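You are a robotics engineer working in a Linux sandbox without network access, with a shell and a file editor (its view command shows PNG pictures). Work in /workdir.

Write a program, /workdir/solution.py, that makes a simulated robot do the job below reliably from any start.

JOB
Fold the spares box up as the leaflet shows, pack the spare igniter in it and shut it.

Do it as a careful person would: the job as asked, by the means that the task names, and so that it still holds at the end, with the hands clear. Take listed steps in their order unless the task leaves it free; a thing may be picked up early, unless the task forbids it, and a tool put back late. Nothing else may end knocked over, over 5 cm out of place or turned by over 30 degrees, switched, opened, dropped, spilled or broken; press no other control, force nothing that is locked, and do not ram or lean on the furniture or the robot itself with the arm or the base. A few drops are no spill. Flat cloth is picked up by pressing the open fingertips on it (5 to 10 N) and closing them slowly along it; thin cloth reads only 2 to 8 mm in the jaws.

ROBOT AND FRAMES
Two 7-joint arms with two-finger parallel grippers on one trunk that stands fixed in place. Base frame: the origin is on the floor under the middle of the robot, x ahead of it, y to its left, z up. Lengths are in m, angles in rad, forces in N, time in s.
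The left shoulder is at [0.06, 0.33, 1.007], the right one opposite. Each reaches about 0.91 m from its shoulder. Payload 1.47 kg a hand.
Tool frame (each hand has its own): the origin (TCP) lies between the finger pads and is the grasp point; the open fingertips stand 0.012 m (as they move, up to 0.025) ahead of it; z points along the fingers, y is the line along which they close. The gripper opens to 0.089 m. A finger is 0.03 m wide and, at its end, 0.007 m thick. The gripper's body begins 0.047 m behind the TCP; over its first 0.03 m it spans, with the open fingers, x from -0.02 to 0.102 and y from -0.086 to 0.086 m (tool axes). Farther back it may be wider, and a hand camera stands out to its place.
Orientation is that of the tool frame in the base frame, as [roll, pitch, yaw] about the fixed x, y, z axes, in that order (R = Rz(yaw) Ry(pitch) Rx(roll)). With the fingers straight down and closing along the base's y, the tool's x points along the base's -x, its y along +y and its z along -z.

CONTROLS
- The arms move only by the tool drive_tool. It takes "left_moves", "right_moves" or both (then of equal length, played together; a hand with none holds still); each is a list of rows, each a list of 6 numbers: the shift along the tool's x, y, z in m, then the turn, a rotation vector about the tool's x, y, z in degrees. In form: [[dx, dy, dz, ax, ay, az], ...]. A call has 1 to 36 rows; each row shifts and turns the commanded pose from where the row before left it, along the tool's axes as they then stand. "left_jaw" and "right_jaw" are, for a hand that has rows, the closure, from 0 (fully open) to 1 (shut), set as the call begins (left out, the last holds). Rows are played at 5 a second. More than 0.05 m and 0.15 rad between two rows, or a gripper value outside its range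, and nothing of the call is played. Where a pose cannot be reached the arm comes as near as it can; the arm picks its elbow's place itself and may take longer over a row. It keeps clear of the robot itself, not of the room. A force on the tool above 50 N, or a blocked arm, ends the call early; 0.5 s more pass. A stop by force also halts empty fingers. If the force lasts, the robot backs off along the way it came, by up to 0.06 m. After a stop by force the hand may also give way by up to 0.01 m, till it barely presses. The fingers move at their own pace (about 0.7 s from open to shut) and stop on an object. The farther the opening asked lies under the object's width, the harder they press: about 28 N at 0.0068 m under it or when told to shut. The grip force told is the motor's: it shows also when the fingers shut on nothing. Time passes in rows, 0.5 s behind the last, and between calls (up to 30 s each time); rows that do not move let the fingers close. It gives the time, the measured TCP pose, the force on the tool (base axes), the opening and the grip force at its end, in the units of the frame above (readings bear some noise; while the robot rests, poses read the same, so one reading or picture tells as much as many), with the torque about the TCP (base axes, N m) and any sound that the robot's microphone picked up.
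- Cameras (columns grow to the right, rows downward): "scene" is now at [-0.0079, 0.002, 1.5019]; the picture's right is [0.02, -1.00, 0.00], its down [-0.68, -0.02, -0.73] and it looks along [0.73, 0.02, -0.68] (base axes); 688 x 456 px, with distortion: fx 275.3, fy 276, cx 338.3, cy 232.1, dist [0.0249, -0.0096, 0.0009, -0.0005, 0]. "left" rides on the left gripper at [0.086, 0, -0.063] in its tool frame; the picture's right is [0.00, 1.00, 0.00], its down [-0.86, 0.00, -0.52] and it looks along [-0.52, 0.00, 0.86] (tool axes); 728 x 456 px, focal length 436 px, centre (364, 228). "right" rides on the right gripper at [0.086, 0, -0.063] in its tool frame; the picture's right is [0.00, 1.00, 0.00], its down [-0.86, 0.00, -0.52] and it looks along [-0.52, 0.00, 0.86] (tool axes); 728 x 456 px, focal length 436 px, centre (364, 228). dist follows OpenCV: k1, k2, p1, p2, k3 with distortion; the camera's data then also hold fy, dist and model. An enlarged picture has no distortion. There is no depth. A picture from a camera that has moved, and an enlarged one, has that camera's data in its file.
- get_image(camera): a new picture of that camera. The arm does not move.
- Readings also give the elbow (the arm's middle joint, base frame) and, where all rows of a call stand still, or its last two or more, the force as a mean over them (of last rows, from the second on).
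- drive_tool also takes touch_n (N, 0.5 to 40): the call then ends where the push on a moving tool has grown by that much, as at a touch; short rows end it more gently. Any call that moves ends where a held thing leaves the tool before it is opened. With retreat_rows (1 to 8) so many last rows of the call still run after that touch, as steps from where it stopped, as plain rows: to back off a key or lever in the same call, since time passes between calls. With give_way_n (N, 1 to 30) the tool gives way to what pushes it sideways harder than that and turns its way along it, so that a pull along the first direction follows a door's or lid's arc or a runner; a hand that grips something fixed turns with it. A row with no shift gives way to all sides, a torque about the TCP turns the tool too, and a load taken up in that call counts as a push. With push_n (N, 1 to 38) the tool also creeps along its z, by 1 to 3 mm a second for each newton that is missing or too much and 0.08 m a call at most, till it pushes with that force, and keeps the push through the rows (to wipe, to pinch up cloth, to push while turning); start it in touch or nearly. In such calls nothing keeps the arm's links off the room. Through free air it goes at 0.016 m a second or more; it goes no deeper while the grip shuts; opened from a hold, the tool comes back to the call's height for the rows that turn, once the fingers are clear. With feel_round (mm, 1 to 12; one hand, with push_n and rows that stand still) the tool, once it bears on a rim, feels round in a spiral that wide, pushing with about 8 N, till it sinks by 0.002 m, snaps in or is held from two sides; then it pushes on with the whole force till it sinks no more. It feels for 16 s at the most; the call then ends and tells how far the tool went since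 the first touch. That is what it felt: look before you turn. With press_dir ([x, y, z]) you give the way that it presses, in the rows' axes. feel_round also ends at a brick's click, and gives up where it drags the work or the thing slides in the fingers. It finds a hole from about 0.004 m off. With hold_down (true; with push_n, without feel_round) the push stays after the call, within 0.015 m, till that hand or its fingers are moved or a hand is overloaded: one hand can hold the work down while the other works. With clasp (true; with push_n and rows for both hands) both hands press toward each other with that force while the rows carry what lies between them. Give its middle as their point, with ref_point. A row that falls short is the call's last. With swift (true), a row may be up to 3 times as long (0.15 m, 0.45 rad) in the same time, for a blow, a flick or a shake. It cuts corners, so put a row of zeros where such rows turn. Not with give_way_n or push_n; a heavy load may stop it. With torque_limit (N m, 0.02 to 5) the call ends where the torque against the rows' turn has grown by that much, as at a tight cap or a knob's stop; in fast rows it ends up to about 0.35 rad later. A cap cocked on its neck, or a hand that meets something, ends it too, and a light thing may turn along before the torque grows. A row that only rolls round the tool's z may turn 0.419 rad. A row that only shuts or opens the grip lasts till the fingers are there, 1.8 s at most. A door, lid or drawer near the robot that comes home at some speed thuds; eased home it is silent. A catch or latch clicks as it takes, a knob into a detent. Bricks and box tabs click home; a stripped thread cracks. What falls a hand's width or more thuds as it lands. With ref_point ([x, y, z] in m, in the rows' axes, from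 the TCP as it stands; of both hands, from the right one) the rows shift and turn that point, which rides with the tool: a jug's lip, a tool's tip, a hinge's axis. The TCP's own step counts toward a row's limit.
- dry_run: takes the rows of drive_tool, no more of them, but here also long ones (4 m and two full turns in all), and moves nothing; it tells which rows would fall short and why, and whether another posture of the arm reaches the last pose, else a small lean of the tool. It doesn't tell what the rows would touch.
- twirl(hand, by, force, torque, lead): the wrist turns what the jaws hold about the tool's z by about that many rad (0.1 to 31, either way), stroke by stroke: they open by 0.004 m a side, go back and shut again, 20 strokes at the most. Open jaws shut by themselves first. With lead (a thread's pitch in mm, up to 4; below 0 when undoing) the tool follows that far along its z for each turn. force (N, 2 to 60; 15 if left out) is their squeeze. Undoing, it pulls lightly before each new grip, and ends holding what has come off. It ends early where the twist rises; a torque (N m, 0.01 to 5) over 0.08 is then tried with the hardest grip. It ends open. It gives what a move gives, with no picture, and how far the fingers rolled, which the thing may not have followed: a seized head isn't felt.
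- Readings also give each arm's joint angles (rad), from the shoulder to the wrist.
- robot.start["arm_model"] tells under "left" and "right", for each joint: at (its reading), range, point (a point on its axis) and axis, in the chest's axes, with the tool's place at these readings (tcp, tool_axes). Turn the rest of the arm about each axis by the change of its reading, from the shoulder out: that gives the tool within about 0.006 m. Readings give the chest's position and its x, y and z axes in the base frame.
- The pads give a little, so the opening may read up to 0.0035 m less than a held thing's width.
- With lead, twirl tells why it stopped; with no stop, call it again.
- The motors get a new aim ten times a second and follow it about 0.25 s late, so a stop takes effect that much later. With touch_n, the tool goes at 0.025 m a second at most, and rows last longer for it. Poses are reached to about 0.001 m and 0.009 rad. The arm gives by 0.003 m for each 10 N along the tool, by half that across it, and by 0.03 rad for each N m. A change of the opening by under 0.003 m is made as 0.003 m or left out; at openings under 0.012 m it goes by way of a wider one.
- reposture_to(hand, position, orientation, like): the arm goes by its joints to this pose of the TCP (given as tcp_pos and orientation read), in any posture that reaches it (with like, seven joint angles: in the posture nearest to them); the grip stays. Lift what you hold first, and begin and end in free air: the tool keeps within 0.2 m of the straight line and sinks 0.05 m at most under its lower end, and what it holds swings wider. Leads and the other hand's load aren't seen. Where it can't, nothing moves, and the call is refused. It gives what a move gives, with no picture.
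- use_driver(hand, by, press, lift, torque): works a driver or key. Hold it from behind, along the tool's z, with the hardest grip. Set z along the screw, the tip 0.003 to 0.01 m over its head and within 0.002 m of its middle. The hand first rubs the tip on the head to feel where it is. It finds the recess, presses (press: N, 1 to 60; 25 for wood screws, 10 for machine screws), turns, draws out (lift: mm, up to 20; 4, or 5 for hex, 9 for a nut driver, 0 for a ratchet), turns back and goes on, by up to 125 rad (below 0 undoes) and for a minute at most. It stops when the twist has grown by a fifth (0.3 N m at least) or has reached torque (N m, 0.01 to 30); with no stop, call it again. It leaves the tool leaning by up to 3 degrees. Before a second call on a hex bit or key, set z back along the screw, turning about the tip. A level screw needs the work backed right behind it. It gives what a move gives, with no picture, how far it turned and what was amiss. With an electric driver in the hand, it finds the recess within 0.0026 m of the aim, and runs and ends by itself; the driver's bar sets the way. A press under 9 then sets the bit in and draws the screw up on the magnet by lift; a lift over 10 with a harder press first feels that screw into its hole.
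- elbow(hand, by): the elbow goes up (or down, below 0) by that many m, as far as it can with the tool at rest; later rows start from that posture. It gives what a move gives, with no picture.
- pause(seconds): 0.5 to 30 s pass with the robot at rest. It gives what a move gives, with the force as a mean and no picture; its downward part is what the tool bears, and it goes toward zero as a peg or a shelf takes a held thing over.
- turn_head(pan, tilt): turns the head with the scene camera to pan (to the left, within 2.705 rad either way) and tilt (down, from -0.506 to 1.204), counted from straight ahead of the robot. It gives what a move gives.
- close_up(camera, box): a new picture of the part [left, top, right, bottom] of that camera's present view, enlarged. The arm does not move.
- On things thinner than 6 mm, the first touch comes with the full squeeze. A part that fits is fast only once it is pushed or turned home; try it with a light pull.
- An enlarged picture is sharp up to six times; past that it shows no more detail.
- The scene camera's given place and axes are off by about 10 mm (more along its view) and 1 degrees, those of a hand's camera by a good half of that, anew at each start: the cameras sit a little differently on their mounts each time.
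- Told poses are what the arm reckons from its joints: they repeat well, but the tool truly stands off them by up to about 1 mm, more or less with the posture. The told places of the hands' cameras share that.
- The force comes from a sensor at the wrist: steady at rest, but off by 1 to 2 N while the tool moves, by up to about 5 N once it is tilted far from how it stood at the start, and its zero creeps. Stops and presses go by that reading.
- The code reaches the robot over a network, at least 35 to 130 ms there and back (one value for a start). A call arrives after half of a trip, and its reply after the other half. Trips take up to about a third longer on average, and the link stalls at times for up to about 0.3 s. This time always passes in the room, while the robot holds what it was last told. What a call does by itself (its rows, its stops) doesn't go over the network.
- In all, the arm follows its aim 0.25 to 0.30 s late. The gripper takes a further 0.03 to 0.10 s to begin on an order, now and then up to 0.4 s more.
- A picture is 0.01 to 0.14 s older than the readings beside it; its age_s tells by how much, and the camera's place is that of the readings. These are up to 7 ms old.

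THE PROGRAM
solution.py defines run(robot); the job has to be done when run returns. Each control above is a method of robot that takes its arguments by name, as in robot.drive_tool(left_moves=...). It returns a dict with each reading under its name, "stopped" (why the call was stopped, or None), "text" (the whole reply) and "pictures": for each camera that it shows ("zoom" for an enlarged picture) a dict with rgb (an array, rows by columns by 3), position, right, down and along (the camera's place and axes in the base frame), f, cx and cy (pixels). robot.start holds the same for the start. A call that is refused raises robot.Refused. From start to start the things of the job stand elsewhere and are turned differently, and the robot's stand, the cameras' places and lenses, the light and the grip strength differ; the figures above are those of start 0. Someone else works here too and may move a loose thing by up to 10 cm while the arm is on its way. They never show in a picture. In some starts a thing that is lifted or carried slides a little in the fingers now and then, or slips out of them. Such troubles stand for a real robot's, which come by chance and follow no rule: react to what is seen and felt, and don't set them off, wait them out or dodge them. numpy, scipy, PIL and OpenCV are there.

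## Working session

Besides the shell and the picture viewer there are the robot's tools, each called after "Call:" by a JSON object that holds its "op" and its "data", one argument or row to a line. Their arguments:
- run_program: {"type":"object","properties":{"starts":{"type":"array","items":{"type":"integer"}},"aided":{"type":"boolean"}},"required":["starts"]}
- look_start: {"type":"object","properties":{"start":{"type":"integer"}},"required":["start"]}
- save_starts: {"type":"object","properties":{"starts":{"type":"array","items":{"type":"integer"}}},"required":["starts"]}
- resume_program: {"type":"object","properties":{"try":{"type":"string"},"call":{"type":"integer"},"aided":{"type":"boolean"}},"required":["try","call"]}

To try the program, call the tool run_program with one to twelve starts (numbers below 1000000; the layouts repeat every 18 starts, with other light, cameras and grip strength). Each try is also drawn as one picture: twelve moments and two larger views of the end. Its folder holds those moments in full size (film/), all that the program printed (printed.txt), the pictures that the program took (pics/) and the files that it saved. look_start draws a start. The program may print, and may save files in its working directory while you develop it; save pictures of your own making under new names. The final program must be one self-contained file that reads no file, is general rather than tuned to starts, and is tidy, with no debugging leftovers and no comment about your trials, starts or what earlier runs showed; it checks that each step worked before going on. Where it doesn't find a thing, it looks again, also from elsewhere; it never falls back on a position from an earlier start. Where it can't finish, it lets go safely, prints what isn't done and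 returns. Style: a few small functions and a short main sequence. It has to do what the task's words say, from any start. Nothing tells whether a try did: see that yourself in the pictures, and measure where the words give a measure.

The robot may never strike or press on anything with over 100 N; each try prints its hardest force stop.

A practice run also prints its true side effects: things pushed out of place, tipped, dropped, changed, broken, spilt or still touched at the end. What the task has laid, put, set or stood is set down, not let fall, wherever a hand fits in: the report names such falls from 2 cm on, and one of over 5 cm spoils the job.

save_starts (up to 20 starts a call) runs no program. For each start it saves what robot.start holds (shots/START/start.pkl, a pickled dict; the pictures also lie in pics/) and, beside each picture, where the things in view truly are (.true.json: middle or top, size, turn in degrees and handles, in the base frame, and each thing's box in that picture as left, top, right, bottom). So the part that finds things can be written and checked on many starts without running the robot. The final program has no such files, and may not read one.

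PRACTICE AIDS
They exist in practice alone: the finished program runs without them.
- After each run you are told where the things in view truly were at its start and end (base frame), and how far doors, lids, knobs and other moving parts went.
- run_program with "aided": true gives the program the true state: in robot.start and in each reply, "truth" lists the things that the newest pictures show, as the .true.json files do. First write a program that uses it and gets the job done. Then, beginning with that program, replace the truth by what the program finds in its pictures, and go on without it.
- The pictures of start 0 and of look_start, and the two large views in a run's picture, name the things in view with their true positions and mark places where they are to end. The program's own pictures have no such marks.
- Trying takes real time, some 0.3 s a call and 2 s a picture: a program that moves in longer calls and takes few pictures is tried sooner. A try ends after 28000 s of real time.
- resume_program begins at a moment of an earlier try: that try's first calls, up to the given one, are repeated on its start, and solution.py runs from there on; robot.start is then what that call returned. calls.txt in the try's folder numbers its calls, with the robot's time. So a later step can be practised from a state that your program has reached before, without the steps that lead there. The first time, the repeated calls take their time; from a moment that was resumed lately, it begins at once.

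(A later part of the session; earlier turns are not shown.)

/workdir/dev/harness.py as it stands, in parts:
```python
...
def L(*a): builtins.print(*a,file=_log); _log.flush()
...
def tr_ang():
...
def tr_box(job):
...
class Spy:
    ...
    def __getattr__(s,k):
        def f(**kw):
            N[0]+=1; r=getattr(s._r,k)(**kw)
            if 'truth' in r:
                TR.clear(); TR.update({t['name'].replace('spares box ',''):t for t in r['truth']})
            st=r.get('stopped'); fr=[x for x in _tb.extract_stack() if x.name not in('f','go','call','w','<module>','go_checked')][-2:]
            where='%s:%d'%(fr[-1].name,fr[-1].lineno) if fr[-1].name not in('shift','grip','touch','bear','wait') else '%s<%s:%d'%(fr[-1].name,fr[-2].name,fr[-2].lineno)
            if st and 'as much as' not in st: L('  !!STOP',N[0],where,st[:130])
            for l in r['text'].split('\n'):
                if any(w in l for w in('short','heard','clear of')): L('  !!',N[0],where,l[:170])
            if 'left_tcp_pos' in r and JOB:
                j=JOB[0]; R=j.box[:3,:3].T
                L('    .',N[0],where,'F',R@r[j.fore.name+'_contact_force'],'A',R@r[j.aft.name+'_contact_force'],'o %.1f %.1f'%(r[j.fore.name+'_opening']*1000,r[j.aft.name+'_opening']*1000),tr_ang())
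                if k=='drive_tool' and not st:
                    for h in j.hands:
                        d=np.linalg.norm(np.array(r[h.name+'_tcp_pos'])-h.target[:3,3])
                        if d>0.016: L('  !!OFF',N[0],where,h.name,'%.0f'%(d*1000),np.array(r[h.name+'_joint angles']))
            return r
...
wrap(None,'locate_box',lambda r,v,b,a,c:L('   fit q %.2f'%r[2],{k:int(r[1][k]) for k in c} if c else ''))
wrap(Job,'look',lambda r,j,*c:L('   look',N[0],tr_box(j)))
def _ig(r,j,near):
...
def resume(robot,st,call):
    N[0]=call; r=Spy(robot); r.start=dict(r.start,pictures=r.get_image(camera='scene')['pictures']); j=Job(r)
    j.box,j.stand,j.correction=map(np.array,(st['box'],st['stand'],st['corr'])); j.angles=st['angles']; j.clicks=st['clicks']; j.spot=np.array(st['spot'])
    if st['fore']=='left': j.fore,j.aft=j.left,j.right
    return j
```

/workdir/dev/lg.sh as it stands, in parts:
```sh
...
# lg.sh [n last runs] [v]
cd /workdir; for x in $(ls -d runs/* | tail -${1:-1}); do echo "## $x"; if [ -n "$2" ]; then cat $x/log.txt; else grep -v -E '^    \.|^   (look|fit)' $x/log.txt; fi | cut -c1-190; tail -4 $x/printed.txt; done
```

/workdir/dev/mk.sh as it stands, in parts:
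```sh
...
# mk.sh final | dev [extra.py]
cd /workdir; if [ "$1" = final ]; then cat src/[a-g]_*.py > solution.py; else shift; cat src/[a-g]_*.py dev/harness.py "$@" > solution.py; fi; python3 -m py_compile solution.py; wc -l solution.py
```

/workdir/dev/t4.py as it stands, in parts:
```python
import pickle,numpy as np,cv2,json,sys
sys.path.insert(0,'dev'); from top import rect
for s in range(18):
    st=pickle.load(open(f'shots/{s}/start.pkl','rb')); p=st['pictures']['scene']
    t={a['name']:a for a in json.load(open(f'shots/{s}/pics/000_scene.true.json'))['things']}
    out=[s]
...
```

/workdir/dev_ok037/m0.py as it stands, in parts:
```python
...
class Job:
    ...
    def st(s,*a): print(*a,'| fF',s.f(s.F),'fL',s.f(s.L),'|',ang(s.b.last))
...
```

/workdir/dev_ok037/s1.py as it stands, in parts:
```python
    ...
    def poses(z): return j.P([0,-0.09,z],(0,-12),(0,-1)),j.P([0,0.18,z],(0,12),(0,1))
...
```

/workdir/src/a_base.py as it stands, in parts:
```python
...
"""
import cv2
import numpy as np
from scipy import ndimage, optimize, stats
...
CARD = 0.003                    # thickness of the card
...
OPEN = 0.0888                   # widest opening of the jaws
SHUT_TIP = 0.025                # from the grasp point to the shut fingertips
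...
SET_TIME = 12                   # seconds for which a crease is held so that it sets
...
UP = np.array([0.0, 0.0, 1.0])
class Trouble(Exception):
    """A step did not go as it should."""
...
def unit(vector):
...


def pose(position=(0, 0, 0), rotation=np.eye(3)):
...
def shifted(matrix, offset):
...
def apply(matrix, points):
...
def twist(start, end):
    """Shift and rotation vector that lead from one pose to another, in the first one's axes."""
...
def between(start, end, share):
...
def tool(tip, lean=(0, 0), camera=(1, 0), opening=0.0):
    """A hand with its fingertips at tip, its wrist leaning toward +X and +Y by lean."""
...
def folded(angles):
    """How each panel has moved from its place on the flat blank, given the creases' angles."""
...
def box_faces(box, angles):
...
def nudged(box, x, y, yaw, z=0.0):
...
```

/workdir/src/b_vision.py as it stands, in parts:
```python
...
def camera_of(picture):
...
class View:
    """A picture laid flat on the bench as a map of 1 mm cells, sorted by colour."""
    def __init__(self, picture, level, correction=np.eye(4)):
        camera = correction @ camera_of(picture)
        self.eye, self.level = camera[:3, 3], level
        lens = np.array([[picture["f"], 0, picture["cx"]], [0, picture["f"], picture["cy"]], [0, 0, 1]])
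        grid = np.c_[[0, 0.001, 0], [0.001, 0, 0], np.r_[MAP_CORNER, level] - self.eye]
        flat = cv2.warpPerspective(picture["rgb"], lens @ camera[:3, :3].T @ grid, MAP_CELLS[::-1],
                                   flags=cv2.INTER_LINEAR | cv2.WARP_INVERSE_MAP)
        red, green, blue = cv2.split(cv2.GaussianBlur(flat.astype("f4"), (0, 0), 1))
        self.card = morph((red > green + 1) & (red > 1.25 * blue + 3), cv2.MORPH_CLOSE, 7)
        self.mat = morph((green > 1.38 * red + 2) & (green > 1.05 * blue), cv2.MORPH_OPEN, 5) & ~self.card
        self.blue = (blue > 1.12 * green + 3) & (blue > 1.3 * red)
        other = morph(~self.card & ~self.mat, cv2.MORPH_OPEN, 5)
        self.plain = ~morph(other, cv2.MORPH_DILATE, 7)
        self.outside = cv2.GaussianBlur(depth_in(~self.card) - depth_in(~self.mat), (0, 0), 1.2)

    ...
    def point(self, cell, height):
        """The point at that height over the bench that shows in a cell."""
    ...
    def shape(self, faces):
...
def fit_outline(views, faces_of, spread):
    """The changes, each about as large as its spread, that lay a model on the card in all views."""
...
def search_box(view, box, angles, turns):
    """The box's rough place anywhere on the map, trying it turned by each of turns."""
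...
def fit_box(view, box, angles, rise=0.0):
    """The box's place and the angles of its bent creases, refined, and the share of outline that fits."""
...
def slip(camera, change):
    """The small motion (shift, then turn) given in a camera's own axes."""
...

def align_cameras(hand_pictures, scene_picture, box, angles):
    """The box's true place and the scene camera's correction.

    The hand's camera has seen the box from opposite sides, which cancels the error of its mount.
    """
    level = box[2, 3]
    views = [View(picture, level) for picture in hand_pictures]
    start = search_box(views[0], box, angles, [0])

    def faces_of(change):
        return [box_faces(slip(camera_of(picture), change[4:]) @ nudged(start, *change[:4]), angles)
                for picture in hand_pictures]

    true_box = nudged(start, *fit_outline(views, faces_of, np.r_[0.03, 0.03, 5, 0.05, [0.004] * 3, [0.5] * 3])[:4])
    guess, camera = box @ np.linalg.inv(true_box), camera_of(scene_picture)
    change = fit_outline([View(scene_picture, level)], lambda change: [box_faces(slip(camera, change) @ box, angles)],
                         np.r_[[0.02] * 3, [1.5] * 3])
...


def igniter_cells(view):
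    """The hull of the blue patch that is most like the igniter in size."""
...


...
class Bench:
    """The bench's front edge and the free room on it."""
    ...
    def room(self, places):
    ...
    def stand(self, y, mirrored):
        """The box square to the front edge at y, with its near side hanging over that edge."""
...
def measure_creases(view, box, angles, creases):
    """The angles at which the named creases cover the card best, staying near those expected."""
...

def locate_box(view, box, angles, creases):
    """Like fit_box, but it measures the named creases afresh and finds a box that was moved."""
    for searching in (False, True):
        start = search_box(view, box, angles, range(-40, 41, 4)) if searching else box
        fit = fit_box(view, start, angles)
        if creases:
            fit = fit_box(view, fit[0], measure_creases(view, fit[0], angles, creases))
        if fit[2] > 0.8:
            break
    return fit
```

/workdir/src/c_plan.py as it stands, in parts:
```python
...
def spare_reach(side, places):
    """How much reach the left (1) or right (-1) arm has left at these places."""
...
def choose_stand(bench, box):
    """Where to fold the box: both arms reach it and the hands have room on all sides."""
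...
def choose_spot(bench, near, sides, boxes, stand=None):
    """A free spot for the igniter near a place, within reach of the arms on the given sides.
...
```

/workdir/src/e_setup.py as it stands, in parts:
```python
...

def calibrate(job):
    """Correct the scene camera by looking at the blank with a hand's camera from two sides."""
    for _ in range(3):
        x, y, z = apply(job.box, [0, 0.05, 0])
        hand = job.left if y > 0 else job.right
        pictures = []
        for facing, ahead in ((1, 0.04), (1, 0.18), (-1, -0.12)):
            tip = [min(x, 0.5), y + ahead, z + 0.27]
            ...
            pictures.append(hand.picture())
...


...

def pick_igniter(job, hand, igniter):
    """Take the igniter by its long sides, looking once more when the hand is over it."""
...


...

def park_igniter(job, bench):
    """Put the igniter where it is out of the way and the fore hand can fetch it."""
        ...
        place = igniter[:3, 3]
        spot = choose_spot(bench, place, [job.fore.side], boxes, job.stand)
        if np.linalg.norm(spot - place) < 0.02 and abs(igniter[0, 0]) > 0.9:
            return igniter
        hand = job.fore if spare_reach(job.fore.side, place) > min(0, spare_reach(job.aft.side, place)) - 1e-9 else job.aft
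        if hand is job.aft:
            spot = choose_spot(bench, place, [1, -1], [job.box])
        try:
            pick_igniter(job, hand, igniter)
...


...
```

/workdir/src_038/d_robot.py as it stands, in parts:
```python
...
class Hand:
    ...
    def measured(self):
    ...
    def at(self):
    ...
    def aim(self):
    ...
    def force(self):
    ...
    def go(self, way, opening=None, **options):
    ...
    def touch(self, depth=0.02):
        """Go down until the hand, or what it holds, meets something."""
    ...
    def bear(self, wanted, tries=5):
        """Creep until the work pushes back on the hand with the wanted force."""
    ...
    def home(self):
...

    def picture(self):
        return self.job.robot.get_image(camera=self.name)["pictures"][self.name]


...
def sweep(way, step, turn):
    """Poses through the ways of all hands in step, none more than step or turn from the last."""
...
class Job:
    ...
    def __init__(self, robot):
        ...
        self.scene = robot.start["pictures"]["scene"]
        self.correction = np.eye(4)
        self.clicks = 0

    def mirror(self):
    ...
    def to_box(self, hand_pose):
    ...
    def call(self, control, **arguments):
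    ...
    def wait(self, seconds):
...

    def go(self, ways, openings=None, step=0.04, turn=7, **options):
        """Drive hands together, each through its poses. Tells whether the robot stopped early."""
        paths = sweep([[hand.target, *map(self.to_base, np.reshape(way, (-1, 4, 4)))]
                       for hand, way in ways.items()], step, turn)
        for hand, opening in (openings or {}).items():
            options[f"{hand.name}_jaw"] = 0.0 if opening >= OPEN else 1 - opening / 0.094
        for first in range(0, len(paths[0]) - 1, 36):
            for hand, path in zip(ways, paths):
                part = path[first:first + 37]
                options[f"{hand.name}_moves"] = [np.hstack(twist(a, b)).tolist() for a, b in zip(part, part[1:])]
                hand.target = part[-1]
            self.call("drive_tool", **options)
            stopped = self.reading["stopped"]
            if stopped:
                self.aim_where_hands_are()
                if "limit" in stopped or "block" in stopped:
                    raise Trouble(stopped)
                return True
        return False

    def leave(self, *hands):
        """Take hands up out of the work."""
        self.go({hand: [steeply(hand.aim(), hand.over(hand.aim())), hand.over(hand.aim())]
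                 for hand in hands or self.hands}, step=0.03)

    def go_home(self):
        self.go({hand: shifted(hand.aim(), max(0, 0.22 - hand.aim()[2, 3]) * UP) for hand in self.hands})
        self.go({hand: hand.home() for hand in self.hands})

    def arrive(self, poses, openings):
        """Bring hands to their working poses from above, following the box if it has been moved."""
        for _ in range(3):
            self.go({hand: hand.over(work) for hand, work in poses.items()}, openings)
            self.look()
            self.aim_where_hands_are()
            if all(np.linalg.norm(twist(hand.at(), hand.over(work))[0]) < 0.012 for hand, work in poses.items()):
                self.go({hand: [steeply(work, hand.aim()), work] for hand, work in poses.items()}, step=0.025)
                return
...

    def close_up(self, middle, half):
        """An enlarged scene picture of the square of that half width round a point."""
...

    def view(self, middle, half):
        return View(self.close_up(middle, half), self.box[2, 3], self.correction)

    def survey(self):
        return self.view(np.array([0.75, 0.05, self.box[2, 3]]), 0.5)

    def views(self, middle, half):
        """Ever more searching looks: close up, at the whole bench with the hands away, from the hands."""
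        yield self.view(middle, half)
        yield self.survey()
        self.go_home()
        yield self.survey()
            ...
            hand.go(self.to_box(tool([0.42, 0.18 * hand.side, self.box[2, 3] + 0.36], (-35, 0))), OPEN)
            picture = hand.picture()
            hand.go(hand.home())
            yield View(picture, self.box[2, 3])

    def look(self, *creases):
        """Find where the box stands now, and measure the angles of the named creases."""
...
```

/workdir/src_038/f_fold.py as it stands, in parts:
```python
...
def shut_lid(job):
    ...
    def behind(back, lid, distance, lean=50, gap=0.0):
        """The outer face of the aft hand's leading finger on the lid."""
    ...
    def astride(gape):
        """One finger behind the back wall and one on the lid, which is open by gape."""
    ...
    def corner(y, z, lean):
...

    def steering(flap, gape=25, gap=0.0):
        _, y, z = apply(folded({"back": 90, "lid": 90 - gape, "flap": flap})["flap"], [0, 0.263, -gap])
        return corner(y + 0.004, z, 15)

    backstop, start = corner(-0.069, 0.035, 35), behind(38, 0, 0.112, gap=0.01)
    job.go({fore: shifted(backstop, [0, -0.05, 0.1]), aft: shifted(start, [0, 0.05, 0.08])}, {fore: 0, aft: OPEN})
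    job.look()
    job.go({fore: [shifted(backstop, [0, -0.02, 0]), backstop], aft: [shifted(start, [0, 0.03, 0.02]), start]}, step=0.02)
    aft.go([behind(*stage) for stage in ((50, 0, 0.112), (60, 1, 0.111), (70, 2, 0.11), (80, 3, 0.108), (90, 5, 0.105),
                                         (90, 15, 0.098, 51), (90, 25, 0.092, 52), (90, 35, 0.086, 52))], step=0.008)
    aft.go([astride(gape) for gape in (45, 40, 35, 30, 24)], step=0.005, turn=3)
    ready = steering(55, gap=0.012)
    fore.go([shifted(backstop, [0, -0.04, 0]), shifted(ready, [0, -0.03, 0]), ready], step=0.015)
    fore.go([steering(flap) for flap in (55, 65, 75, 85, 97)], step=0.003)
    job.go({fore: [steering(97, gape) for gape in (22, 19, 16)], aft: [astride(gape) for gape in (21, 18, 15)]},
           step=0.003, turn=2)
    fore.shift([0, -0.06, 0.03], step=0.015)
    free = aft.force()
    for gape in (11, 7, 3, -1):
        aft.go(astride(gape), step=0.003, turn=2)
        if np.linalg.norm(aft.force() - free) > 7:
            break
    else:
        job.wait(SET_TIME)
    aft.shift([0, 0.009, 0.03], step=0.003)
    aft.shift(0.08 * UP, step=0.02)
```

```bash
cd /workdir && cp -r src src_039 && python3 - <<'EOF'
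import re
def sub(f,a,b,n=1):
    s=open(f).read(); assert s.count(a)>=1,(f,a); open(f,'w').write(s.replace(a,b) if n==0 else s.replace(a,b,n))
sub('src/a_base.py','import cv2\n','import re\n\nimport cv2\n')
# vision
f='src/b_vision.py'
sub(f,'''        camera = correction @ camera_of(picture)
        self.eye, self.level = camera[:3, 3], level
''','''        self.camera = camera = correction @ camera_of(picture)
        self.eye, self.level = camera[:3, 3], level
''')
s=open(f).read(); a=s.index('def align_cameras'); b=s.index('def igniter_cells')
s=s[:a]+'''def align_cameras(hand_views, scene_view, box, rise):
    """The flat blank's true place, and the motion that corrects the scene camera, which sees it at box.

    The hand's camera has seen the blank from opposite sides, which cancels the error of its mount.
    """
    start = search_box(hand_views[0], box, {}, [0])

    def from_hand(change):
        return [box_faces(slip(view.camera, change[4:]) @ nudged(start, *change[:4]), {}) for view in hand_views]

    def from_scene(change):
        return [box_faces(slip(scene_view.camera, change) @ box, {})]

    change = fit_outline(hand_views, from_hand, np.r_[0.03, 0.03, 5, rise, [0.004] * 3, [0.5] * 3])
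    true_box = nudged(start, *change[:4])
    change = fit_outline([scene_view], from_scene, np.r_[[0.02] * 3, [1.5] * 3])
    return true_box, true_box @ np.linalg.inv(slip(scene_view.camera, change) @ box)


'''+s[b:]
a=s.index('def locate_box')
s=s[:a]+'''def locate_box(view, box, angles, creases):
    """Like fit_box, but it measures the named creases afresh and finds a box that was moved."""
    fits = []
    for searching in (False, True):
        start = search_box(view, box, angles, range(-40, 41, 4)) if searching else box
        fit = fit_box(view, start, angles)
        if creases:
            fit = fit_box(view, fit[0], measure_creases(view, fit[0], angles, creases))
        fits.append(fit)
        if fit[2] > 0.8:
            break
    return max(fits, key=lambda fit: fit[2])
'''
open(f,'w').write(s)
# robot
f='src/d_robot.py'; s=open(f).read()
a=s.index('    def go(self, ways, openings=None'); b=s.index('    def leave(self')
s=s[:a]+'''    def go(self, ways, openings=None, step=0.04, turn=7, **options):
        """Drive hands together, each through its poses. Tells whether a touch ended the move."""
        for hand, opening in (openings or {}).items():
            options[f"{hand.name}_jaw"] = 0.0 if opening >= OPEN else 1 - opening / 0.094
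        ways = {hand: [*map(self.to_base, np.reshape(way, (-1, 4, 4)))] for hand, way in ways.items()}
        hitches = 0
        while any(ways.values()):
            aims = {hand: [hand.target] for hand in self.hands}
            paths = dict(zip(ways, sweep([aims[hand] + way for hand, way in ways.items()], step, turn)))
            played = self.play({hand: path[:37] for hand, path in paths.items()}, options)
            ways = {hand: path[played + 1:] for hand, path in paths.items()}
            stopped = self.reading["stopped"] or ""
            hitches += bool(stopped) or "out of reach" in self.reading["text"]
            if "left the tool" in stopped and hitches < 4:
                ways = {**aims, **{hand: path[played:] for hand, path in paths.items()}}
            elif "limit" in stopped or "block" in stopped or hitches >= 4:
                raise Trouble(stopped or "an arm cannot reach the work")
            elif stopped:
                return True
        return False

    def play(self, paths, options):
        """One call of the robot. Notes where the hands now aim and tells how many rows were played."""
        rows = {f"{hand.name}_moves": [np.hstack(twist(a, b)).tolist() for a, b in zip(path, path[1:])]
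                for hand, path in paths.items()}
        self.call("drive_tool", **rows, **options)
        text = self.reading["text"]
        last = re.search(r"(?:stopped in|as the arm can:) row (\\d+)", f"{self.reading['stopped']} {text}")
        played = int(last[1]) if last else max(map(len, rows.values()))
        for hand, path in paths.items():
            hand.target = path[played]
        for hand in self.hands:
            if self.reading["stopped"] or f"{hand.name} hand out of reach" in text:
                hand.target = hand.measured()
        return played

'''+s[b:]
s=s.replace('''    def picture(self):
        return self.job.robot.get_image(camera=self.name)["pictures"][self.name]
''','''    def view(self):
        return View(self.job.robot.get_image(camera=self.name)["pictures"][self.name], self.job.box[2, 3])

    def lean_to_reach(self, place):
        """How the wrist has to lean (base frame) for the fingers to get to a place."""
        shoulder = unit([0.06, 0.33 * self.side] - place[:2])
        return np.clip(200 * (0.02 - spare_reach(self.side, place)), 0, 25) * shoulder
''')
s=s.replace('''            picture = hand.picture()
            hand.go(hand.home())
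            yield View(picture, self.box[2, 3])
''','''            view = hand.view()
            hand.go(hand.home())
            yield view
''')
a=s.index('    def close_up('); b=s.index('    def survey(')
s=s[:a]+'''    def view(self, middle, half):
        """The scene camera's enlarged view of the square of that half width round a point."""
        corners = middle + half * np.array([[1, 1, 0], [1, -1, 0], [-1, 1, 0], [-1, -1, 0]])
        rays = apply(np.linalg.inv(self.correction @ camera_of(self.scene)), corners)
        pixels = self.scene["f"] * rays[:, :2] / rays[:, 2:] + [self.scene["cx"], self.scene["cy"]]
        pixels = np.clip(pixels, 0, self.scene["rgb"].shape[1::-1])
        frame = [int(edge) for edge in (*pixels.min(axis=0), *pixels.max(axis=0))]
        picture = self.robot.close_up(camera="scene", box=frame)["pictures"]["zoom"]
        return View(picture, self.box[2, 3], self.correction)

'''+s[b:]
s=s.replace('''        self.correction = np.eye(4)
''','''        self.correction = np.eye(4)
        self.bench = self.spot = None
''')
open(f,'w').write(s)
# setup
f='src/e_setup.py'; s=open(f).read()
a=s.index('def calibrate('); b=s.index('def pick_igniter(')
s=s[:a]+'''def calibrate(job, rise):
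    """Correct the scene camera by looking at the blank with a hand's camera from two sides.

    rise is how far the bench's height may still be off.
    """
    for _ in range(3):
        x, y, z = apply(job.box, [0, 0.05, 0])
        hand = job.left if y > 0 else job.right
        views = []
        for facing, ahead in ((1, 0.04), (1, 0.18), (-1, -0.12)):
            tip = [min(x, 0.5), y + ahead, z + 0.27]
            hand.go([job.to_box(tool(tip, camera=camera, opening=OPEN))
                     for camera in ([(1, 0)] if facing < 0 else []) + [(0, facing)]], OPEN)
            views.append(hand.view())
        job.go_home()
        scene = job.view(np.array([x, y, z]), 0.26)
        box, _, share = fit_box(scene, job.box, {}, rise)
        if share > 0.7 and np.linalg.norm(box[:2, 3] - job.box[:2, 3]) < 0.015:
            job.box, correction = align_cameras(views, scene, box, rise)
            job.correction = correction @ job.correction
            return
        job.look()
    raise Trouble("the blank did not lie still")


def pressing(job, hand, along, height):
    """A shut hand over a place on the blank's middle line."""
    tip = apply(job.box, [0, along, height])
    return job.to_box(tool(tip, hand.lean_to_reach(tip), job.box[:2, 0]))


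def feel_level(job):
    """Touch the blank to learn the bench's true height."""
    hand = job.aft
    job.arrive({hand: pressing(job, hand, 0.11, 0.03)}, {hand: 0})
    hand.touch(0.06)
    corners = apply(hand.at(), [[x, y, SHUT_TIP] for x in (-0.015, 0.015) for y in (-0.006, 0.006)])
    rise = pose((corners[:, 2].min() - CARD + 0.001) * UP)
    job.box, job.correction = rise @ job.box, rise @ job.correction
    job.leave(hand)
    job.go_home()


def off_stand(job):
    """How far the box is from its stand, as a multiple of what is good enough."""
    shift, turn = twist(job.stand, job.box)
    return max(abs(shift[0]) / 0.005, abs(shift[1]) / 0.012, abs(turn[2]) / 2)


def drag_to_stand(job):
    """Press on the blank near both its ends and slide it to its stand."""
    def outermost(*choices):
        on_bench = job.bench.room(apply(job.box, [[0, along, 0] for along in choices])) > 0.02
        return choices[on_bench.argmax()]

    for _ in range(8):
        if off_stand(job) < 1:
            return
        places = {job.aft: outermost(0.258, 0.18, 0.09),
                  job.fore: 0 if job.angles.get("front") else outermost(-0.143, -0.09, 0)}
        job.arrive({hand: pressing(job, hand, along, 0.02) for hand, along in places.items()},
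                   dict.fromkeys(job.hands, 0))
        for hand in job.hands:
            hand.touch()
            hand.bear(10 * UP, tries=2)
        moves = [np.linalg.inv(job.box) @ between(job.box, job.stand, share) for share in np.linspace(0, 1.05, 9)]
        job.go({hand: [move @ hand.aim() for move in moves] for hand in job.hands}, step=0.008, turn=3)
        job.box = job.stand
        job.go({hand: shifted(hand.aim(), 0.02 * UP) for hand in job.hands}, step=0.006)
        job.leave()
        job.look()
    raise Trouble("the blank would not slide to its stand")


def grasp_of(job, hand, place):
    """The hand's pose round an igniter at that place, with its camera away from the shoulder."""
    outward = place[:2, 3] - [0.06, 0.33 * hand.side]
    camera = place[:2, 0] * np.sign(place[:2, 0] @ outward)
    return job.to_box(tool(place[:3, 3] + 0.008 * UP, hand.lean_to_reach(place[:3, 3]), camera, 0.044))


'''+s[b:]
s=s.replace('def park_igniter(job, bench):','def park_igniter(job):').replace('choose_spot(bench,','choose_spot(job.bench,')
s=s.replace('''        hand = job.fore if spare_reach(job.fore.side, place) > min(0, spare_reach(job.aft.side, place)) - 1e-9 else job.aft
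        if hand is job.aft:
            spot =''','''        hand = job.fore
        if spare_reach(job.fore.side, place) < min(0, spare_reach(job.aft.side, place)):
            hand = job.aft
            spot =''')
open(f,'w').write(s)
sub('src/g_main.py','''    calibrate(job)
    feel_level(job)
    bench = Bench(job.survey(), job.box)
    job.stand = choose_stand(bench, job.box)
    job.spot = park_igniter(job, bench)[:3, 3]
    drag_to_stand(job)
''','''    calibrate(job, rise=0.03)
    feel_level(job)
    job.bench = Bench(job.survey(), job.box)
    job.stand = choose_stand(job.bench, job.box)
    job.spot = park_igniter(job)[:3, 3]
    drag_to_stand(job)
    calibrate(job, rise=0.0)
''')
# shut
f='src/f_fold.py'; s=open(f).read()
a=s.index('    def steering(flap')
s=s[:a]+'''    def steering(flap, gape=25, gap=0.0):
        _, y, z = apply(folded({"back": 90, "lid": 90 - gape, "flap": flap})["flap"], [0, 0.263, -gap])
        return corner(y + 0.004, z, 15)

    backstop, start = corner(-0.069, 0.035, 35), behind(38, 0, 0.112, gap=0.01)
    job.go({fore: shifted(backstop, [0, -0.05, 0.1]), aft: shifted(start, [0, 0.05, 0.08])}, {fore: 0, aft: OPEN})
    job.look()
    job.go({fore: [shifted(backstop, [0, -0.02, 0]), backstop], aft: [shifted(start, [0, 0.03, 0.02]), start]}, step=0.02)
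    aft.go([behind(*stage) for stage in ((50, 0, 0.112), (60, 1, 0.111), (70, 2, 0.11), (80, 3, 0.108), (90, 5, 0.105),
                                         (90, 15, 0.098, 51), (90, 25, 0.092, 52), (90, 35, 0.086, 52))], step=0.008)
    aft.go([astride(gape) for gape in (45, 40, 35, 30, 24)], step=0.005, turn=3)
    fore.shift([0, -0.04, 0], step=0.015)
    for flap in (107, 114, 121):
        ready = steering(55, gap=0.012)
        fore.go([shifted(ready, [0, -0.03, 0]), ready], step=0.015)
        fore.go([steering(angle) for angle in np.linspace(55, flap, 6)], step=0.003)
        job.go({fore: [steering(flap, gape) for gape in (22, 19, 16)], aft: [astride(gape) for gape in (21, 18, 15)]},
               step=0.003, turn=2)
        fore.shift([0, -0.06, 0.03], step=0.015)
        for gape in (11, 7, 3, -1):
            aft.go(astride(gape), step=0.003, turn=2)
            if aft.force()[2] > 9 and gape > 0:
                aft.go([astride(gape) for gape in (15, 20, 24)], step=0.003, turn=2)
                break
        else:
            job.wait(SET_TIME)
            break
    aft.shift([0, 0.009, 0.03], step=0.003)
    aft.shift(0.08 * UP, step=0.02)
    job.go_home()
    job.angles.update(back=88, lid=90, flap=90)
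    job.look("back", "lid")
    if job.angles["back"] + job.angles["lid"] < 172:
        raise Trouble("the lid stands ajar")
'''
open(f,'w').write(s)
# harness
f='dev/harness.py'
sub(f,"r[j.aft.name+'_opening']*1000),tr_ang())","r[j.aft.name+'_opening']*1000),tr_ang(),'|',np.array(r[j.fore.name+'_joint angles']),np.array(r[j.aft.name+'_joint angles']))")
sub(f,"d>0.016","d>0.02")
sub(f,"L('   look',N[0],tr_box(j))","L('   look',N[0],tr_box(j),'off',twist(j.stand,j.box)[0][:2]*1000,'%.1f'%twist(j.stand,j.box)[1][2])")
sub(f,"not in('f','go','call','w','<module>','go_checked')","not in('f','go','call','w','<module>','go_checked','play')")
sub(f,"    if st['fore']=='left': j.fore,j.aft=j.left,j.right\n","    if st['fore']=='left': j.fore,j.aft=j.left,j.right\n    j.bench=Bench(j.survey(),j.box)\n")
sub('dev/lg.sh',"cut -c1-190","cut -c1-${W:-190}")
EOF
dev/mk.sh dev
```

```text
1284 solution.py
```

Call:
{"op": "run_program", "data": {
  "starts": [2,11,12,4],
  "aided": true
}}

```text
start 2: the program ran to its end; ended at 256 s after 156 calls; force stops 0; side effects: none; picture: runs/040_start2/film.png
truly, at the start (base frame, m): spares box middle [0.428, -0.006, 0.741], turned -55.0 degrees; spare igniter middle [0.444, -0.241, 0.756], turned -78.0 degrees; spares box inside top [0.43, -0.005, 0.743], turned -55.0 degrees; spares box left back ear middle [0.439, 0.136, 0.741], turned to 0.0 degrees (shut 90.0, open 0.0); spares box left lid wing middle [0.518, 0.178, 0.741], turned to 0.0 degrees (shut 90.0, open 0.0); spares box left side middle [0.365, 0.085, 0.741], turned to 0.0 degrees (shut 90.0, open 0.0); spares box back wall middle [0.503, 0.046, 0.741], turned to -0.0 degrees (shut 90.0, open 0.0); spares box lid middle [0.573, 0.094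, 0.741], turned to -0.0 degrees (shut 90.0, open 0.0); spares box right front ear middle [0.415, -0.15, 0.741], turned to -0.0 degrees (shut 90.0, open 0.0); spares box left front ear middle [0.289, 0.032, 0.741], turned to -0.0 degrees (shut 90.0, open 0.0); spares box lid flap middle [0.639, 0.141, 0.741], turned to 0.0 degrees (shut 90.0, open 0.0); spares box right side middle [0.491, -0.097, 0.741], turned to 0.0 degrees (shut 90.0, open 0.0); spares box front wall middle [0.354, -0.058, 0.741], turned to -0.0 degrees (shut 90.0, open 0.0); spares box right back ear middle [0.565, -0.045, 0.741], turned to 0.0 degrees (shut 90.0, open 0.0); spares box right lid wing middle [0.632, 0.014, 0.741], turned to 0.0 degrees (shut 90.0, open 0.0); spares box inner wall middle [0.309, -0.089, 0.741], turned to -0.0 degrees (shut 90.0, open 0.0)
truly, at the end (base frame, m): spares box middle [0.389, -0.005, 0.742], turned -4.0 degrees; spare igniter middle [0.402, -0.301, 0.756], turned 0.0 degrees; spares box inside top [0.389, -0.003, 0.743], turned -4.0 degrees; spares box lid flap middle [0.407, 0.252, 0.741], turned to 0.0 degrees (shut 90.0, open 0.0); spares box left lid wing middle [0.302, 0.181, 0.742], turned to 0.1 degrees (shut 90.0, open 0.0); spares box lid middle [0.401, 0.171, 0.741], turned to -0.0 degrees (shut 90.0, open 0.0); spares box inner wall middle [0.378, -0.15, 0.742], turned to 0.1 degrees (shut 90.0, open 0.0); spares box right lid wing middle [0.501, 0.167, 0.742], turned to 0.1 degrees (shut 90.0, open 0.0); spares box wall top middle [0.38, -0.123, 0.742], turned to -0.1 degrees (shut 90.0, open 0.0)
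truly, parts that move: spares box left back ear turns from 90 (shut) to 0 (open) degrees: 0 at the start, 0 to 0 on the way, 0 at the end; spares box left lid wing turns from 90 (shut) to 0 (open) degrees: 0 at the start, -0.1 to 0.1 on the way, 0.1 at the end; spares box left side turns from 90 (shut) to 0 (open) degrees: 0 at the start, 0 to 0 on the way, 0 at the end; spares box back wall turns from 90 (shut) to 0 (open) degrees: -0 at the start, -0 to 0.1 on the way, 0 at the end; spares box lid turns from 90 (shut) to 0 (open) degrees: -0 at the start, -0.1 to -0 on the way, -0 at the end; spares box right front ear turns from 90 (shut) to 0 (open) degrees: -0 at the start, -0 to -0 on the way, 0 at the end; spares box left front ear turns from 90 (shut) to 0 (open) degrees: -0 at the start, -0 to -0 on the way, 0 at the end; spares box lid flap turns from 90 (shut) to 0 (open) degrees: 0 at the start, 0 to 0.1 on the way, 0 at the end
Stopped because the blank would not slide to its stand. Not done: fold the near side up; fold the far side up; fold the near back ear in; fold the far back ear in; fold the near front ear in; fold the far front ear in; roll the front wall over the ears; seat the tabs in their slots; fold the back wall up; fold the wings and the flap in; pack the igniter; shut the lid.

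start 11: the program crashed; ended at 36 s after 18 calls; force stops 0; side effects: none; picture: runs/040_start11/film.png
truly, at the start (base frame, m): spares box middle [0.449, 0.187, 0.741], turned 171.0 degrees; spare igniter middle [0.648, -0.221, 0.756], turned -129.0 degrees; spares box inside top [0.449, 0.185, 0.743], turned 171.0 degrees; spares box left front ear middle [0.573, 0.26, 0.741], turned to -0.0 degrees (shut 90.0, open 0.0); spares box inner wall middle [0.473, 0.33, 0.741], turned to -0.0 degrees (shut 90.0, open 0.0); spares box wall top middle [0.468, 0.304, 0.741], turned to -0.0 degrees (shut 90.0, open 0.0); spares box front wall middle [0.464, 0.277, 0.741], turned to -0.0 degrees (shut 90.0, open 0.0); spares box left side middle [0.558, 0.169, 0.741], turned to -0.0 degrees (shut 90.0, open 0.0); leaflet middle [0.752, 0.132, 0.873], turned -108.0 degrees; spares box right front ear middle [0.355, 0.296, 0.741], turned to -0.0 degrees (shut 90.0, open 0.0); spares box left back ear middle [0.544, 0.08, 0.741], turned to 0.0 degrees (shut 90.0, open 0.0); spares box right side middle [0.34, 0.205, 0.741], turned to -0.0 degrees (shut 90.0, open 0.0); spares box back wall middle [0.434, 0.097, 0.741], turned to -0.0 degrees (shut 90.0, open 0.0); spares box right back ear middle [0.326, 0.116, 0.741], turned to 0.0 degrees (shut 90.0, open 0.0); spares box left lid wing middle [0.519, -0.006, 0.741], turned to 0.0 degrees (shut 90.0, open 0.0); spares box lid middle [0.421, 0.013, 0.741], turned to -0.0 degrees (shut 90.0, open 0.0)
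truly, at the end (base frame, m): spares box middle [0.449, 0.187, 0.741], turned 171.0 degrees; spare igniter middle [0.648, -0.221, 0.756], turned -129.0 degrees; spares box inside top [0.449, 0.185, 0.743], turned 171.0 degrees; spares box back wall middle [0.434, 0.097, 0.741], turned to -0.0 degrees (shut 90.0, open 0.0); spares box lid middle [0.421, 0.013, 0.741], turned to -0.0 degrees (shut 90.0, open 0.0); spares box left back ear middle [0.544, 0.08, 0.741], turned to 0.0 degrees (shut 90.0, open 0.0); spares box right back ear middle [0.326, 0.116, 0.741], turned to 0.0 degrees (shut 90.0, open 0.0); spares box left lid wing middle [0.519, -0.006, 0.741], turned to 0.0 degrees (shut 90.0, open 0.0); spares box right lid wing middle [0.322, 0.026, 0.741], turned to 0.0 degrees (shut 90.0, open 0.0); spares box lid flap middle [0.408, -0.067, 0.741], turned to 0.0 degrees (shut 90.0, open 0.0); spares box left side middle [0.558, 0.169, 0.741], turned to -0.0 degrees (shut 90.0, open 0.0); spares box right side middle [0.34, 0.205, 0.741], turned to -0.0 degrees (shut 90.0, open 0.0); spares box front wall middle [0.464, 0.277, 0.741], turned to -0.0 degrees (shut 90.0, open 0.0); spares box wall top middle [0.468, 0.304, 0.741], turned to -0.0 degrees (shut 90.0, open 0.0); spares box left front ear middle [0.573, 0.26, 0.741], turned to -0.0 degrees (shut 90.0, open 0.0); spares box right front ear middle [0.355, 0.296, 0.741], turned to -0.0 degrees (shut 90.0, open 0.0)
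truly, parts that move: spares box left front ear turns from 90 (shut) to 0 (open) degrees: -0 at the start, -0 to -0 on the way, -0 at the end; spares box inner wall turns from 90 (shut) to 0 (open) degrees: -0 at the start, -0 to -0 on the way, -0 at the end; spares box wall top turns from 90 (shut) to 0 (open) degrees: -0 at the start, -0 to -0 on the way, -0 at the end; spares box front wall turns from 90 (shut) to 0 (open) degrees: -0 at the start, -0 to -0 on the way, -0 at the end; spares box left side turns from 90 (shut) to 0 (open) degrees: -0 at the start, -0 to -0 on the way, -0 at the end; spares box right front ear turns from 90 (shut) to 0 (open) degrees: -0 at the start, -0 to -0 on the way, -0 at the end; spares box left back ear turns from 90 (shut) to 0 (open) degrees: 0 at the start, 0 to 0 on the way, 0 at the end; spares box right side turns from 90 (shut) to 0 (open) degrees: -0 at the start, -0 to -0 on the way, -0 at the end
Traceback (most recent call last):
  File "solution.py", line 1276, in run
    try: _run(Spy(robot))
         ~~~~^^^^^^^^^^^^
  File "solution.py", line 1178, in run
    get_ready(job)
    ~~~~~~~~~^^^^^
  File "solution.py", line 1129, in get_ready
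    feel_level(job)
    ~~~~~~~~~~^^^^^
  File "solution.py", line 1231, in w
    try: r=fn(*a,**k)
           ~~^^^^^^^^
  File "solution.py", line 709, in feel_level
    job.arrive({hand: pressing(job, hand, 0.11, 0.03)}, {hand: 0})
    ~~~~~~~~~~^^^^^^^^^^^^^^^^^^^^^^^^^^^^^^^^^^^^^^^^^^^^^^^^^^^^
  File "solution.py", line 598, in arrive
    self.look()
    ~~~~~~~~~^^
  File "solution.py", line 1235, in w
    after(r,*a); return r
    ~~~~~^^^^^^
  File "solution.py", line 1252, in <lambda>
    wrap(Job,'look',lambda r,j,*c:L('   look',N[0],tr_box(j),'off',twist(j.stand,j.box)[0][:2]*1000,'%.1f'%twist(j.stand,j.box)[1][2]))
                                                                   ~~~~~^^^^^^^^^^^^^^^
  File "solution.py", line 68, in twist
    return step[:3, 3], Rotation.from_matrix(step[:3, :3]).as_rotvec(degrees=True)
                        ~~~~~~~~~~~~~~~~~~~~^^^^^^^^^^^^^^
  File "scipy/spatial/transform/_rotation.pyx", line 1143, in scipy.spatial.transform._rotation.Rotation.from_matrix
ValueError: Non-positive determinant (left-handed or null coordinate frame) in rotation matrix 0: [[ 1.  -0.2  0. ]
 [-0.2 -1.   0. ]
 [ 0.   0.   1. ]].

start 12: the program ran to its end; ended at 227 s after 147 calls; force stops 0; side effects: none; picture: runs/040_start12/film.png
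truly, at the start (base frame, m): spares box middle [0.568, 0.255, 0.741], turned -15.0 degrees; spare igniter middle [0.706, -0.016, 0.756], turned -33.0 degrees; spares box inside top [0.568, 0.256, 0.743], turned -15.0 degrees; scrap tray middle [0.62, -0.7, 0.757], turned -90.0 degrees; spares box left side middle [0.461, 0.283, 0.741], turned to 0.0 degrees (shut 90.0, open 0.0); spares box left front ear middle [0.437, 0.193, 0.741], turned to -0.0 degrees (shut 90.0, open 0.0); spares box left back ear middle [0.484, 0.37, 0.741], turned to 0.0 degrees (shut 90.0, open 0.0); spares box front wall middle [0.544, 0.167, 0.741], turned to -0.0 degrees (shut 90.0, open 0.0); spares box wall top middle [0.537, 0.14, 0.741], turned to -0.0 degrees (shut 90.0, open 0.0); spares box inner wall middle [0.531, 0.114, 0.741], turned to 0.0 degrees (shut 90.0, open 0.0); spares box back wall middle [0.591, 0.342, 0.741], turned to -0.0 degrees (shut 90.0, open 0.0); spares box left lid wing middle [0.517, 0.453, 0.741], turned to 0.0 degrees (shut 90.0, open 0.0); spares box lid middle [0.613, 0.425, 0.741], turned to -0.0 degrees (shut 90.0, open 0.0)
truly, at the end (base frame, m): spares box middle [0.436, 0.115, 0.742], turned -3.0 degrees; spare igniter middle [0.699, -0.121, 0.756], turned -1.0 degrees; spares box inside top [0.437, 0.116, 0.743], turned -3.0 degrees; spares box lid flap middle [0.452, 0.372, 0.741], turned to 0.0 degrees (shut 90.0, open 0.0); spares box left lid wing middle [0.347, 0.299, 0.742], turned to 0.0 degrees (shut 90.0, open 0.0); spares box lid middle [0.447, 0.291, 0.741], turned to 0.0 degrees (shut 90.0, open 0.0); spares box left back ear middle [0.331, 0.211, 0.742], turned to 0.1 degrees (shut 90.0, open 0.0); spares box right lid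 wing middle [0.547, 0.288, 0.742], turned to 0.2 degrees (shut 90.0, open 0.0); spares box back wall middle [0.442, 0.205, 0.741], turned to 0.0 degrees (shut 90.0, open 0.0); spares box right back ear middle [0.552, 0.198, 0.742], turned to 0.0 degrees (shut 90.0, open 0.0); spares box left side middle [0.326, 0.121, 0.742], turned to 0.1 degrees (shut 90.0, open 0.0); scrap tray middle [0.62, -0.7, 0.757], turned -90.0 degrees
truly, parts that move: spares box left side turns from 90 (shut) to 0 (open) degrees: 0 at the start, 0 to 0.1 on the way, 0.1 at the end; spares box left front ear turns from 90 (shut) to 0 (open) degrees: -0 at the start, -0 to -0 on the way, 0 at the end; spares box left back ear turns from 90 (shut) to 0 (open) degrees: 0 at the start, 0 to 0.1 on the way, 0.1 at the end; spares box front wall turns from 90 (shut) to 0 (open) degrees: -0 at the start, -0 to -0 on the way, -0 at the end; spares box wall top turns from 90 (shut) to 0 (open) degrees: -0 at the start, -0.1 to -0 on the way, -0.1 at the end; spares box inner wall turns from 90 (shut) to 0 (open) degrees: 0 at the start, 0 to 0.1 on the way, 0.1 at the end; spares box back wall turns from 90 (shut) to 0 (open) degrees: -0 at the start, -0 to -0 on the way, 0 at the end; spares box left lid wing turns from 90 (shut) to 0 (open) degrees: 0 at the start, 0 to 0 on the way, 0 at the end
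Stopped because the blank would not slide to its stand. Not done: fold the near side up; fold the far side up; fold the near back ear in; fold the far back ear in; fold the near front ear in; fold the far front ear in; roll the front wall over the ears; seat the tabs in their slots; fold the back wall up; fold the wings and the flap in; pack the igniter; shut the lid.

start 4: the program ran to its end; ended at 123 s after 66 calls; force stops 0; side effects: none; picture: runs/040_start4/film.png
truly, at the start (base frame, m): spares box middle [0.537, 0.276, 0.741], turned -21.0 degrees; spare igniter middle [0.544, -0.068, 0.756], turned 88.0 degrees; spares box inside top [0.537, 0.278, 0.743], turned -21.0 degrees; spares box left back ear middle [0.465, 0.4, 0.741], turned to 0.0 degrees (shut 90.0, open 0.0); spares box left lid wing middle [0.507, 0.479, 0.741], turned to 0.0 degrees (shut 90.0, open 0.0); spares box left side middle [0.433, 0.315, 0.741], turned to 0.0 degrees (shut 90.0, open 0.0); spares box lid middle [0.599, 0.441, 0.741], turned to -0.0 degrees (shut 90.0, open 0.0); spares box back wall middle [0.569, 0.361, 0.741], turned to -0.0 degrees (shut 90.0, open 0.0); spares box lid flap middle [0.628, 0.517, 0.741], turned to 0.0 degrees (shut 90.0, open 0.0); spares box left front ear middle [0.401, 0.229, 0.741], turned to -0.0 degrees (shut 90.0, open 0.0); spares box inner wall middle [0.485, 0.14, 0.741], turned to 0.0 degrees (shut 90.0, open 0.0); spares box right lid wing middle [0.694, 0.408, 0.741], turned to 0.0 degrees (shut 90.0, open 0.0); spares box wall top middle [0.495, 0.166, 0.741], turned to -0.0 degrees (shut 90.0, open 0.0); spares box right front ear middle [0.607, 0.15, 0.741], turned to -0.0 degrees (shut 90.0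, open 0.0); spares box right back ear middle [0.672, 0.321, 0.741], turned to 0.0 degrees (shut 90.0, open 0.0); spares box front wall middle [0.505, 0.191, 0.741], turned to -0.0 degrees (shut 90.0, open 0.0)
truly, at the end (base frame, m): spares box middle [0.498, 0.115, 0.742], turned -5.0 degrees; spare igniter middle [0.551, -0.25, 0.756], turned 0.0 degrees; spares box inside top [0.498, 0.117, 0.743], turned -5.0 degrees; spares box left lid wing middle [0.416, 0.303, 0.742], turned to 0.2 degrees (shut 90.0, open 0.0); spares box lid flap middle [0.523, 0.371, 0.742], turned to 0.1 degrees (shut 90.0, open 0.0); spares box lid middle [0.515, 0.291, 0.741], turned to 0.0 degrees (shut 90.0, open 0.0); spares box left back ear middle [0.397, 0.216, 0.742], turned to 0.0 degrees (shut 90.0, open 0.0); spares box back wall middle [0.507, 0.206, 0.742], turned to -0.0 degrees (shut 90.0, open 0.0); spares box right lid wing middle [0.614, 0.284, 0.742], turned to 0.1 degrees (shut 90.0, open 0.0); spares box left side middle [0.388, 0.126, 0.742], turned to 0.1 degrees (shut 90.0, open 0.0)
truly, parts that move: spares box left back ear turns from 90 (shut) to 0 (open) degrees: 0 at the start, 0 to 0 on the way, 0 at the end; spares box left lid wing turns from 90 (shut) to 0 (open) degrees: 0 at the start, 0 to 0.2 on the way, 0.2 at the end; spares box left side turns from 90 (shut) to 0 (open) degrees: 0 at the start, 0 to 0.1 on the way, 0.1 at the end; spares box lid turns from 90 (shut) to 0 (open) degrees: -0 at the start, -0 to -0 on the way, 0 at the end; spares box back wall turns from 90 (shut) to 0 (open) degrees: -0 at the start, -0 to -0 on the way, -0 at the end; spares box lid flap turns from 90 (shut) to 0 (open) degrees: 0 at the start, 0 to 0.1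 on the way, 0.1 at the end; spares box left front ear turns from 90 (shut) to 0 (open) degrees: -0 at the start, -0 to 0.1 on the way, 0.1 at the end; spares box inner wall turns from 90 (shut) to 0 (open) degrees: 0 at the start, 0 to 0.1 on the way, -0 at the end
Stopped because the box is not to be seen. Not done: fold the near side up; fold the far side up; fold the near back ear in; fold the far back ear in; fold the near front ear in; fold the far front ear in; roll the front wall over the ears; seat the tabs in their slots; fold the back wall up; fold the wings and the flap in; pack the igniter; shut the lid.
```

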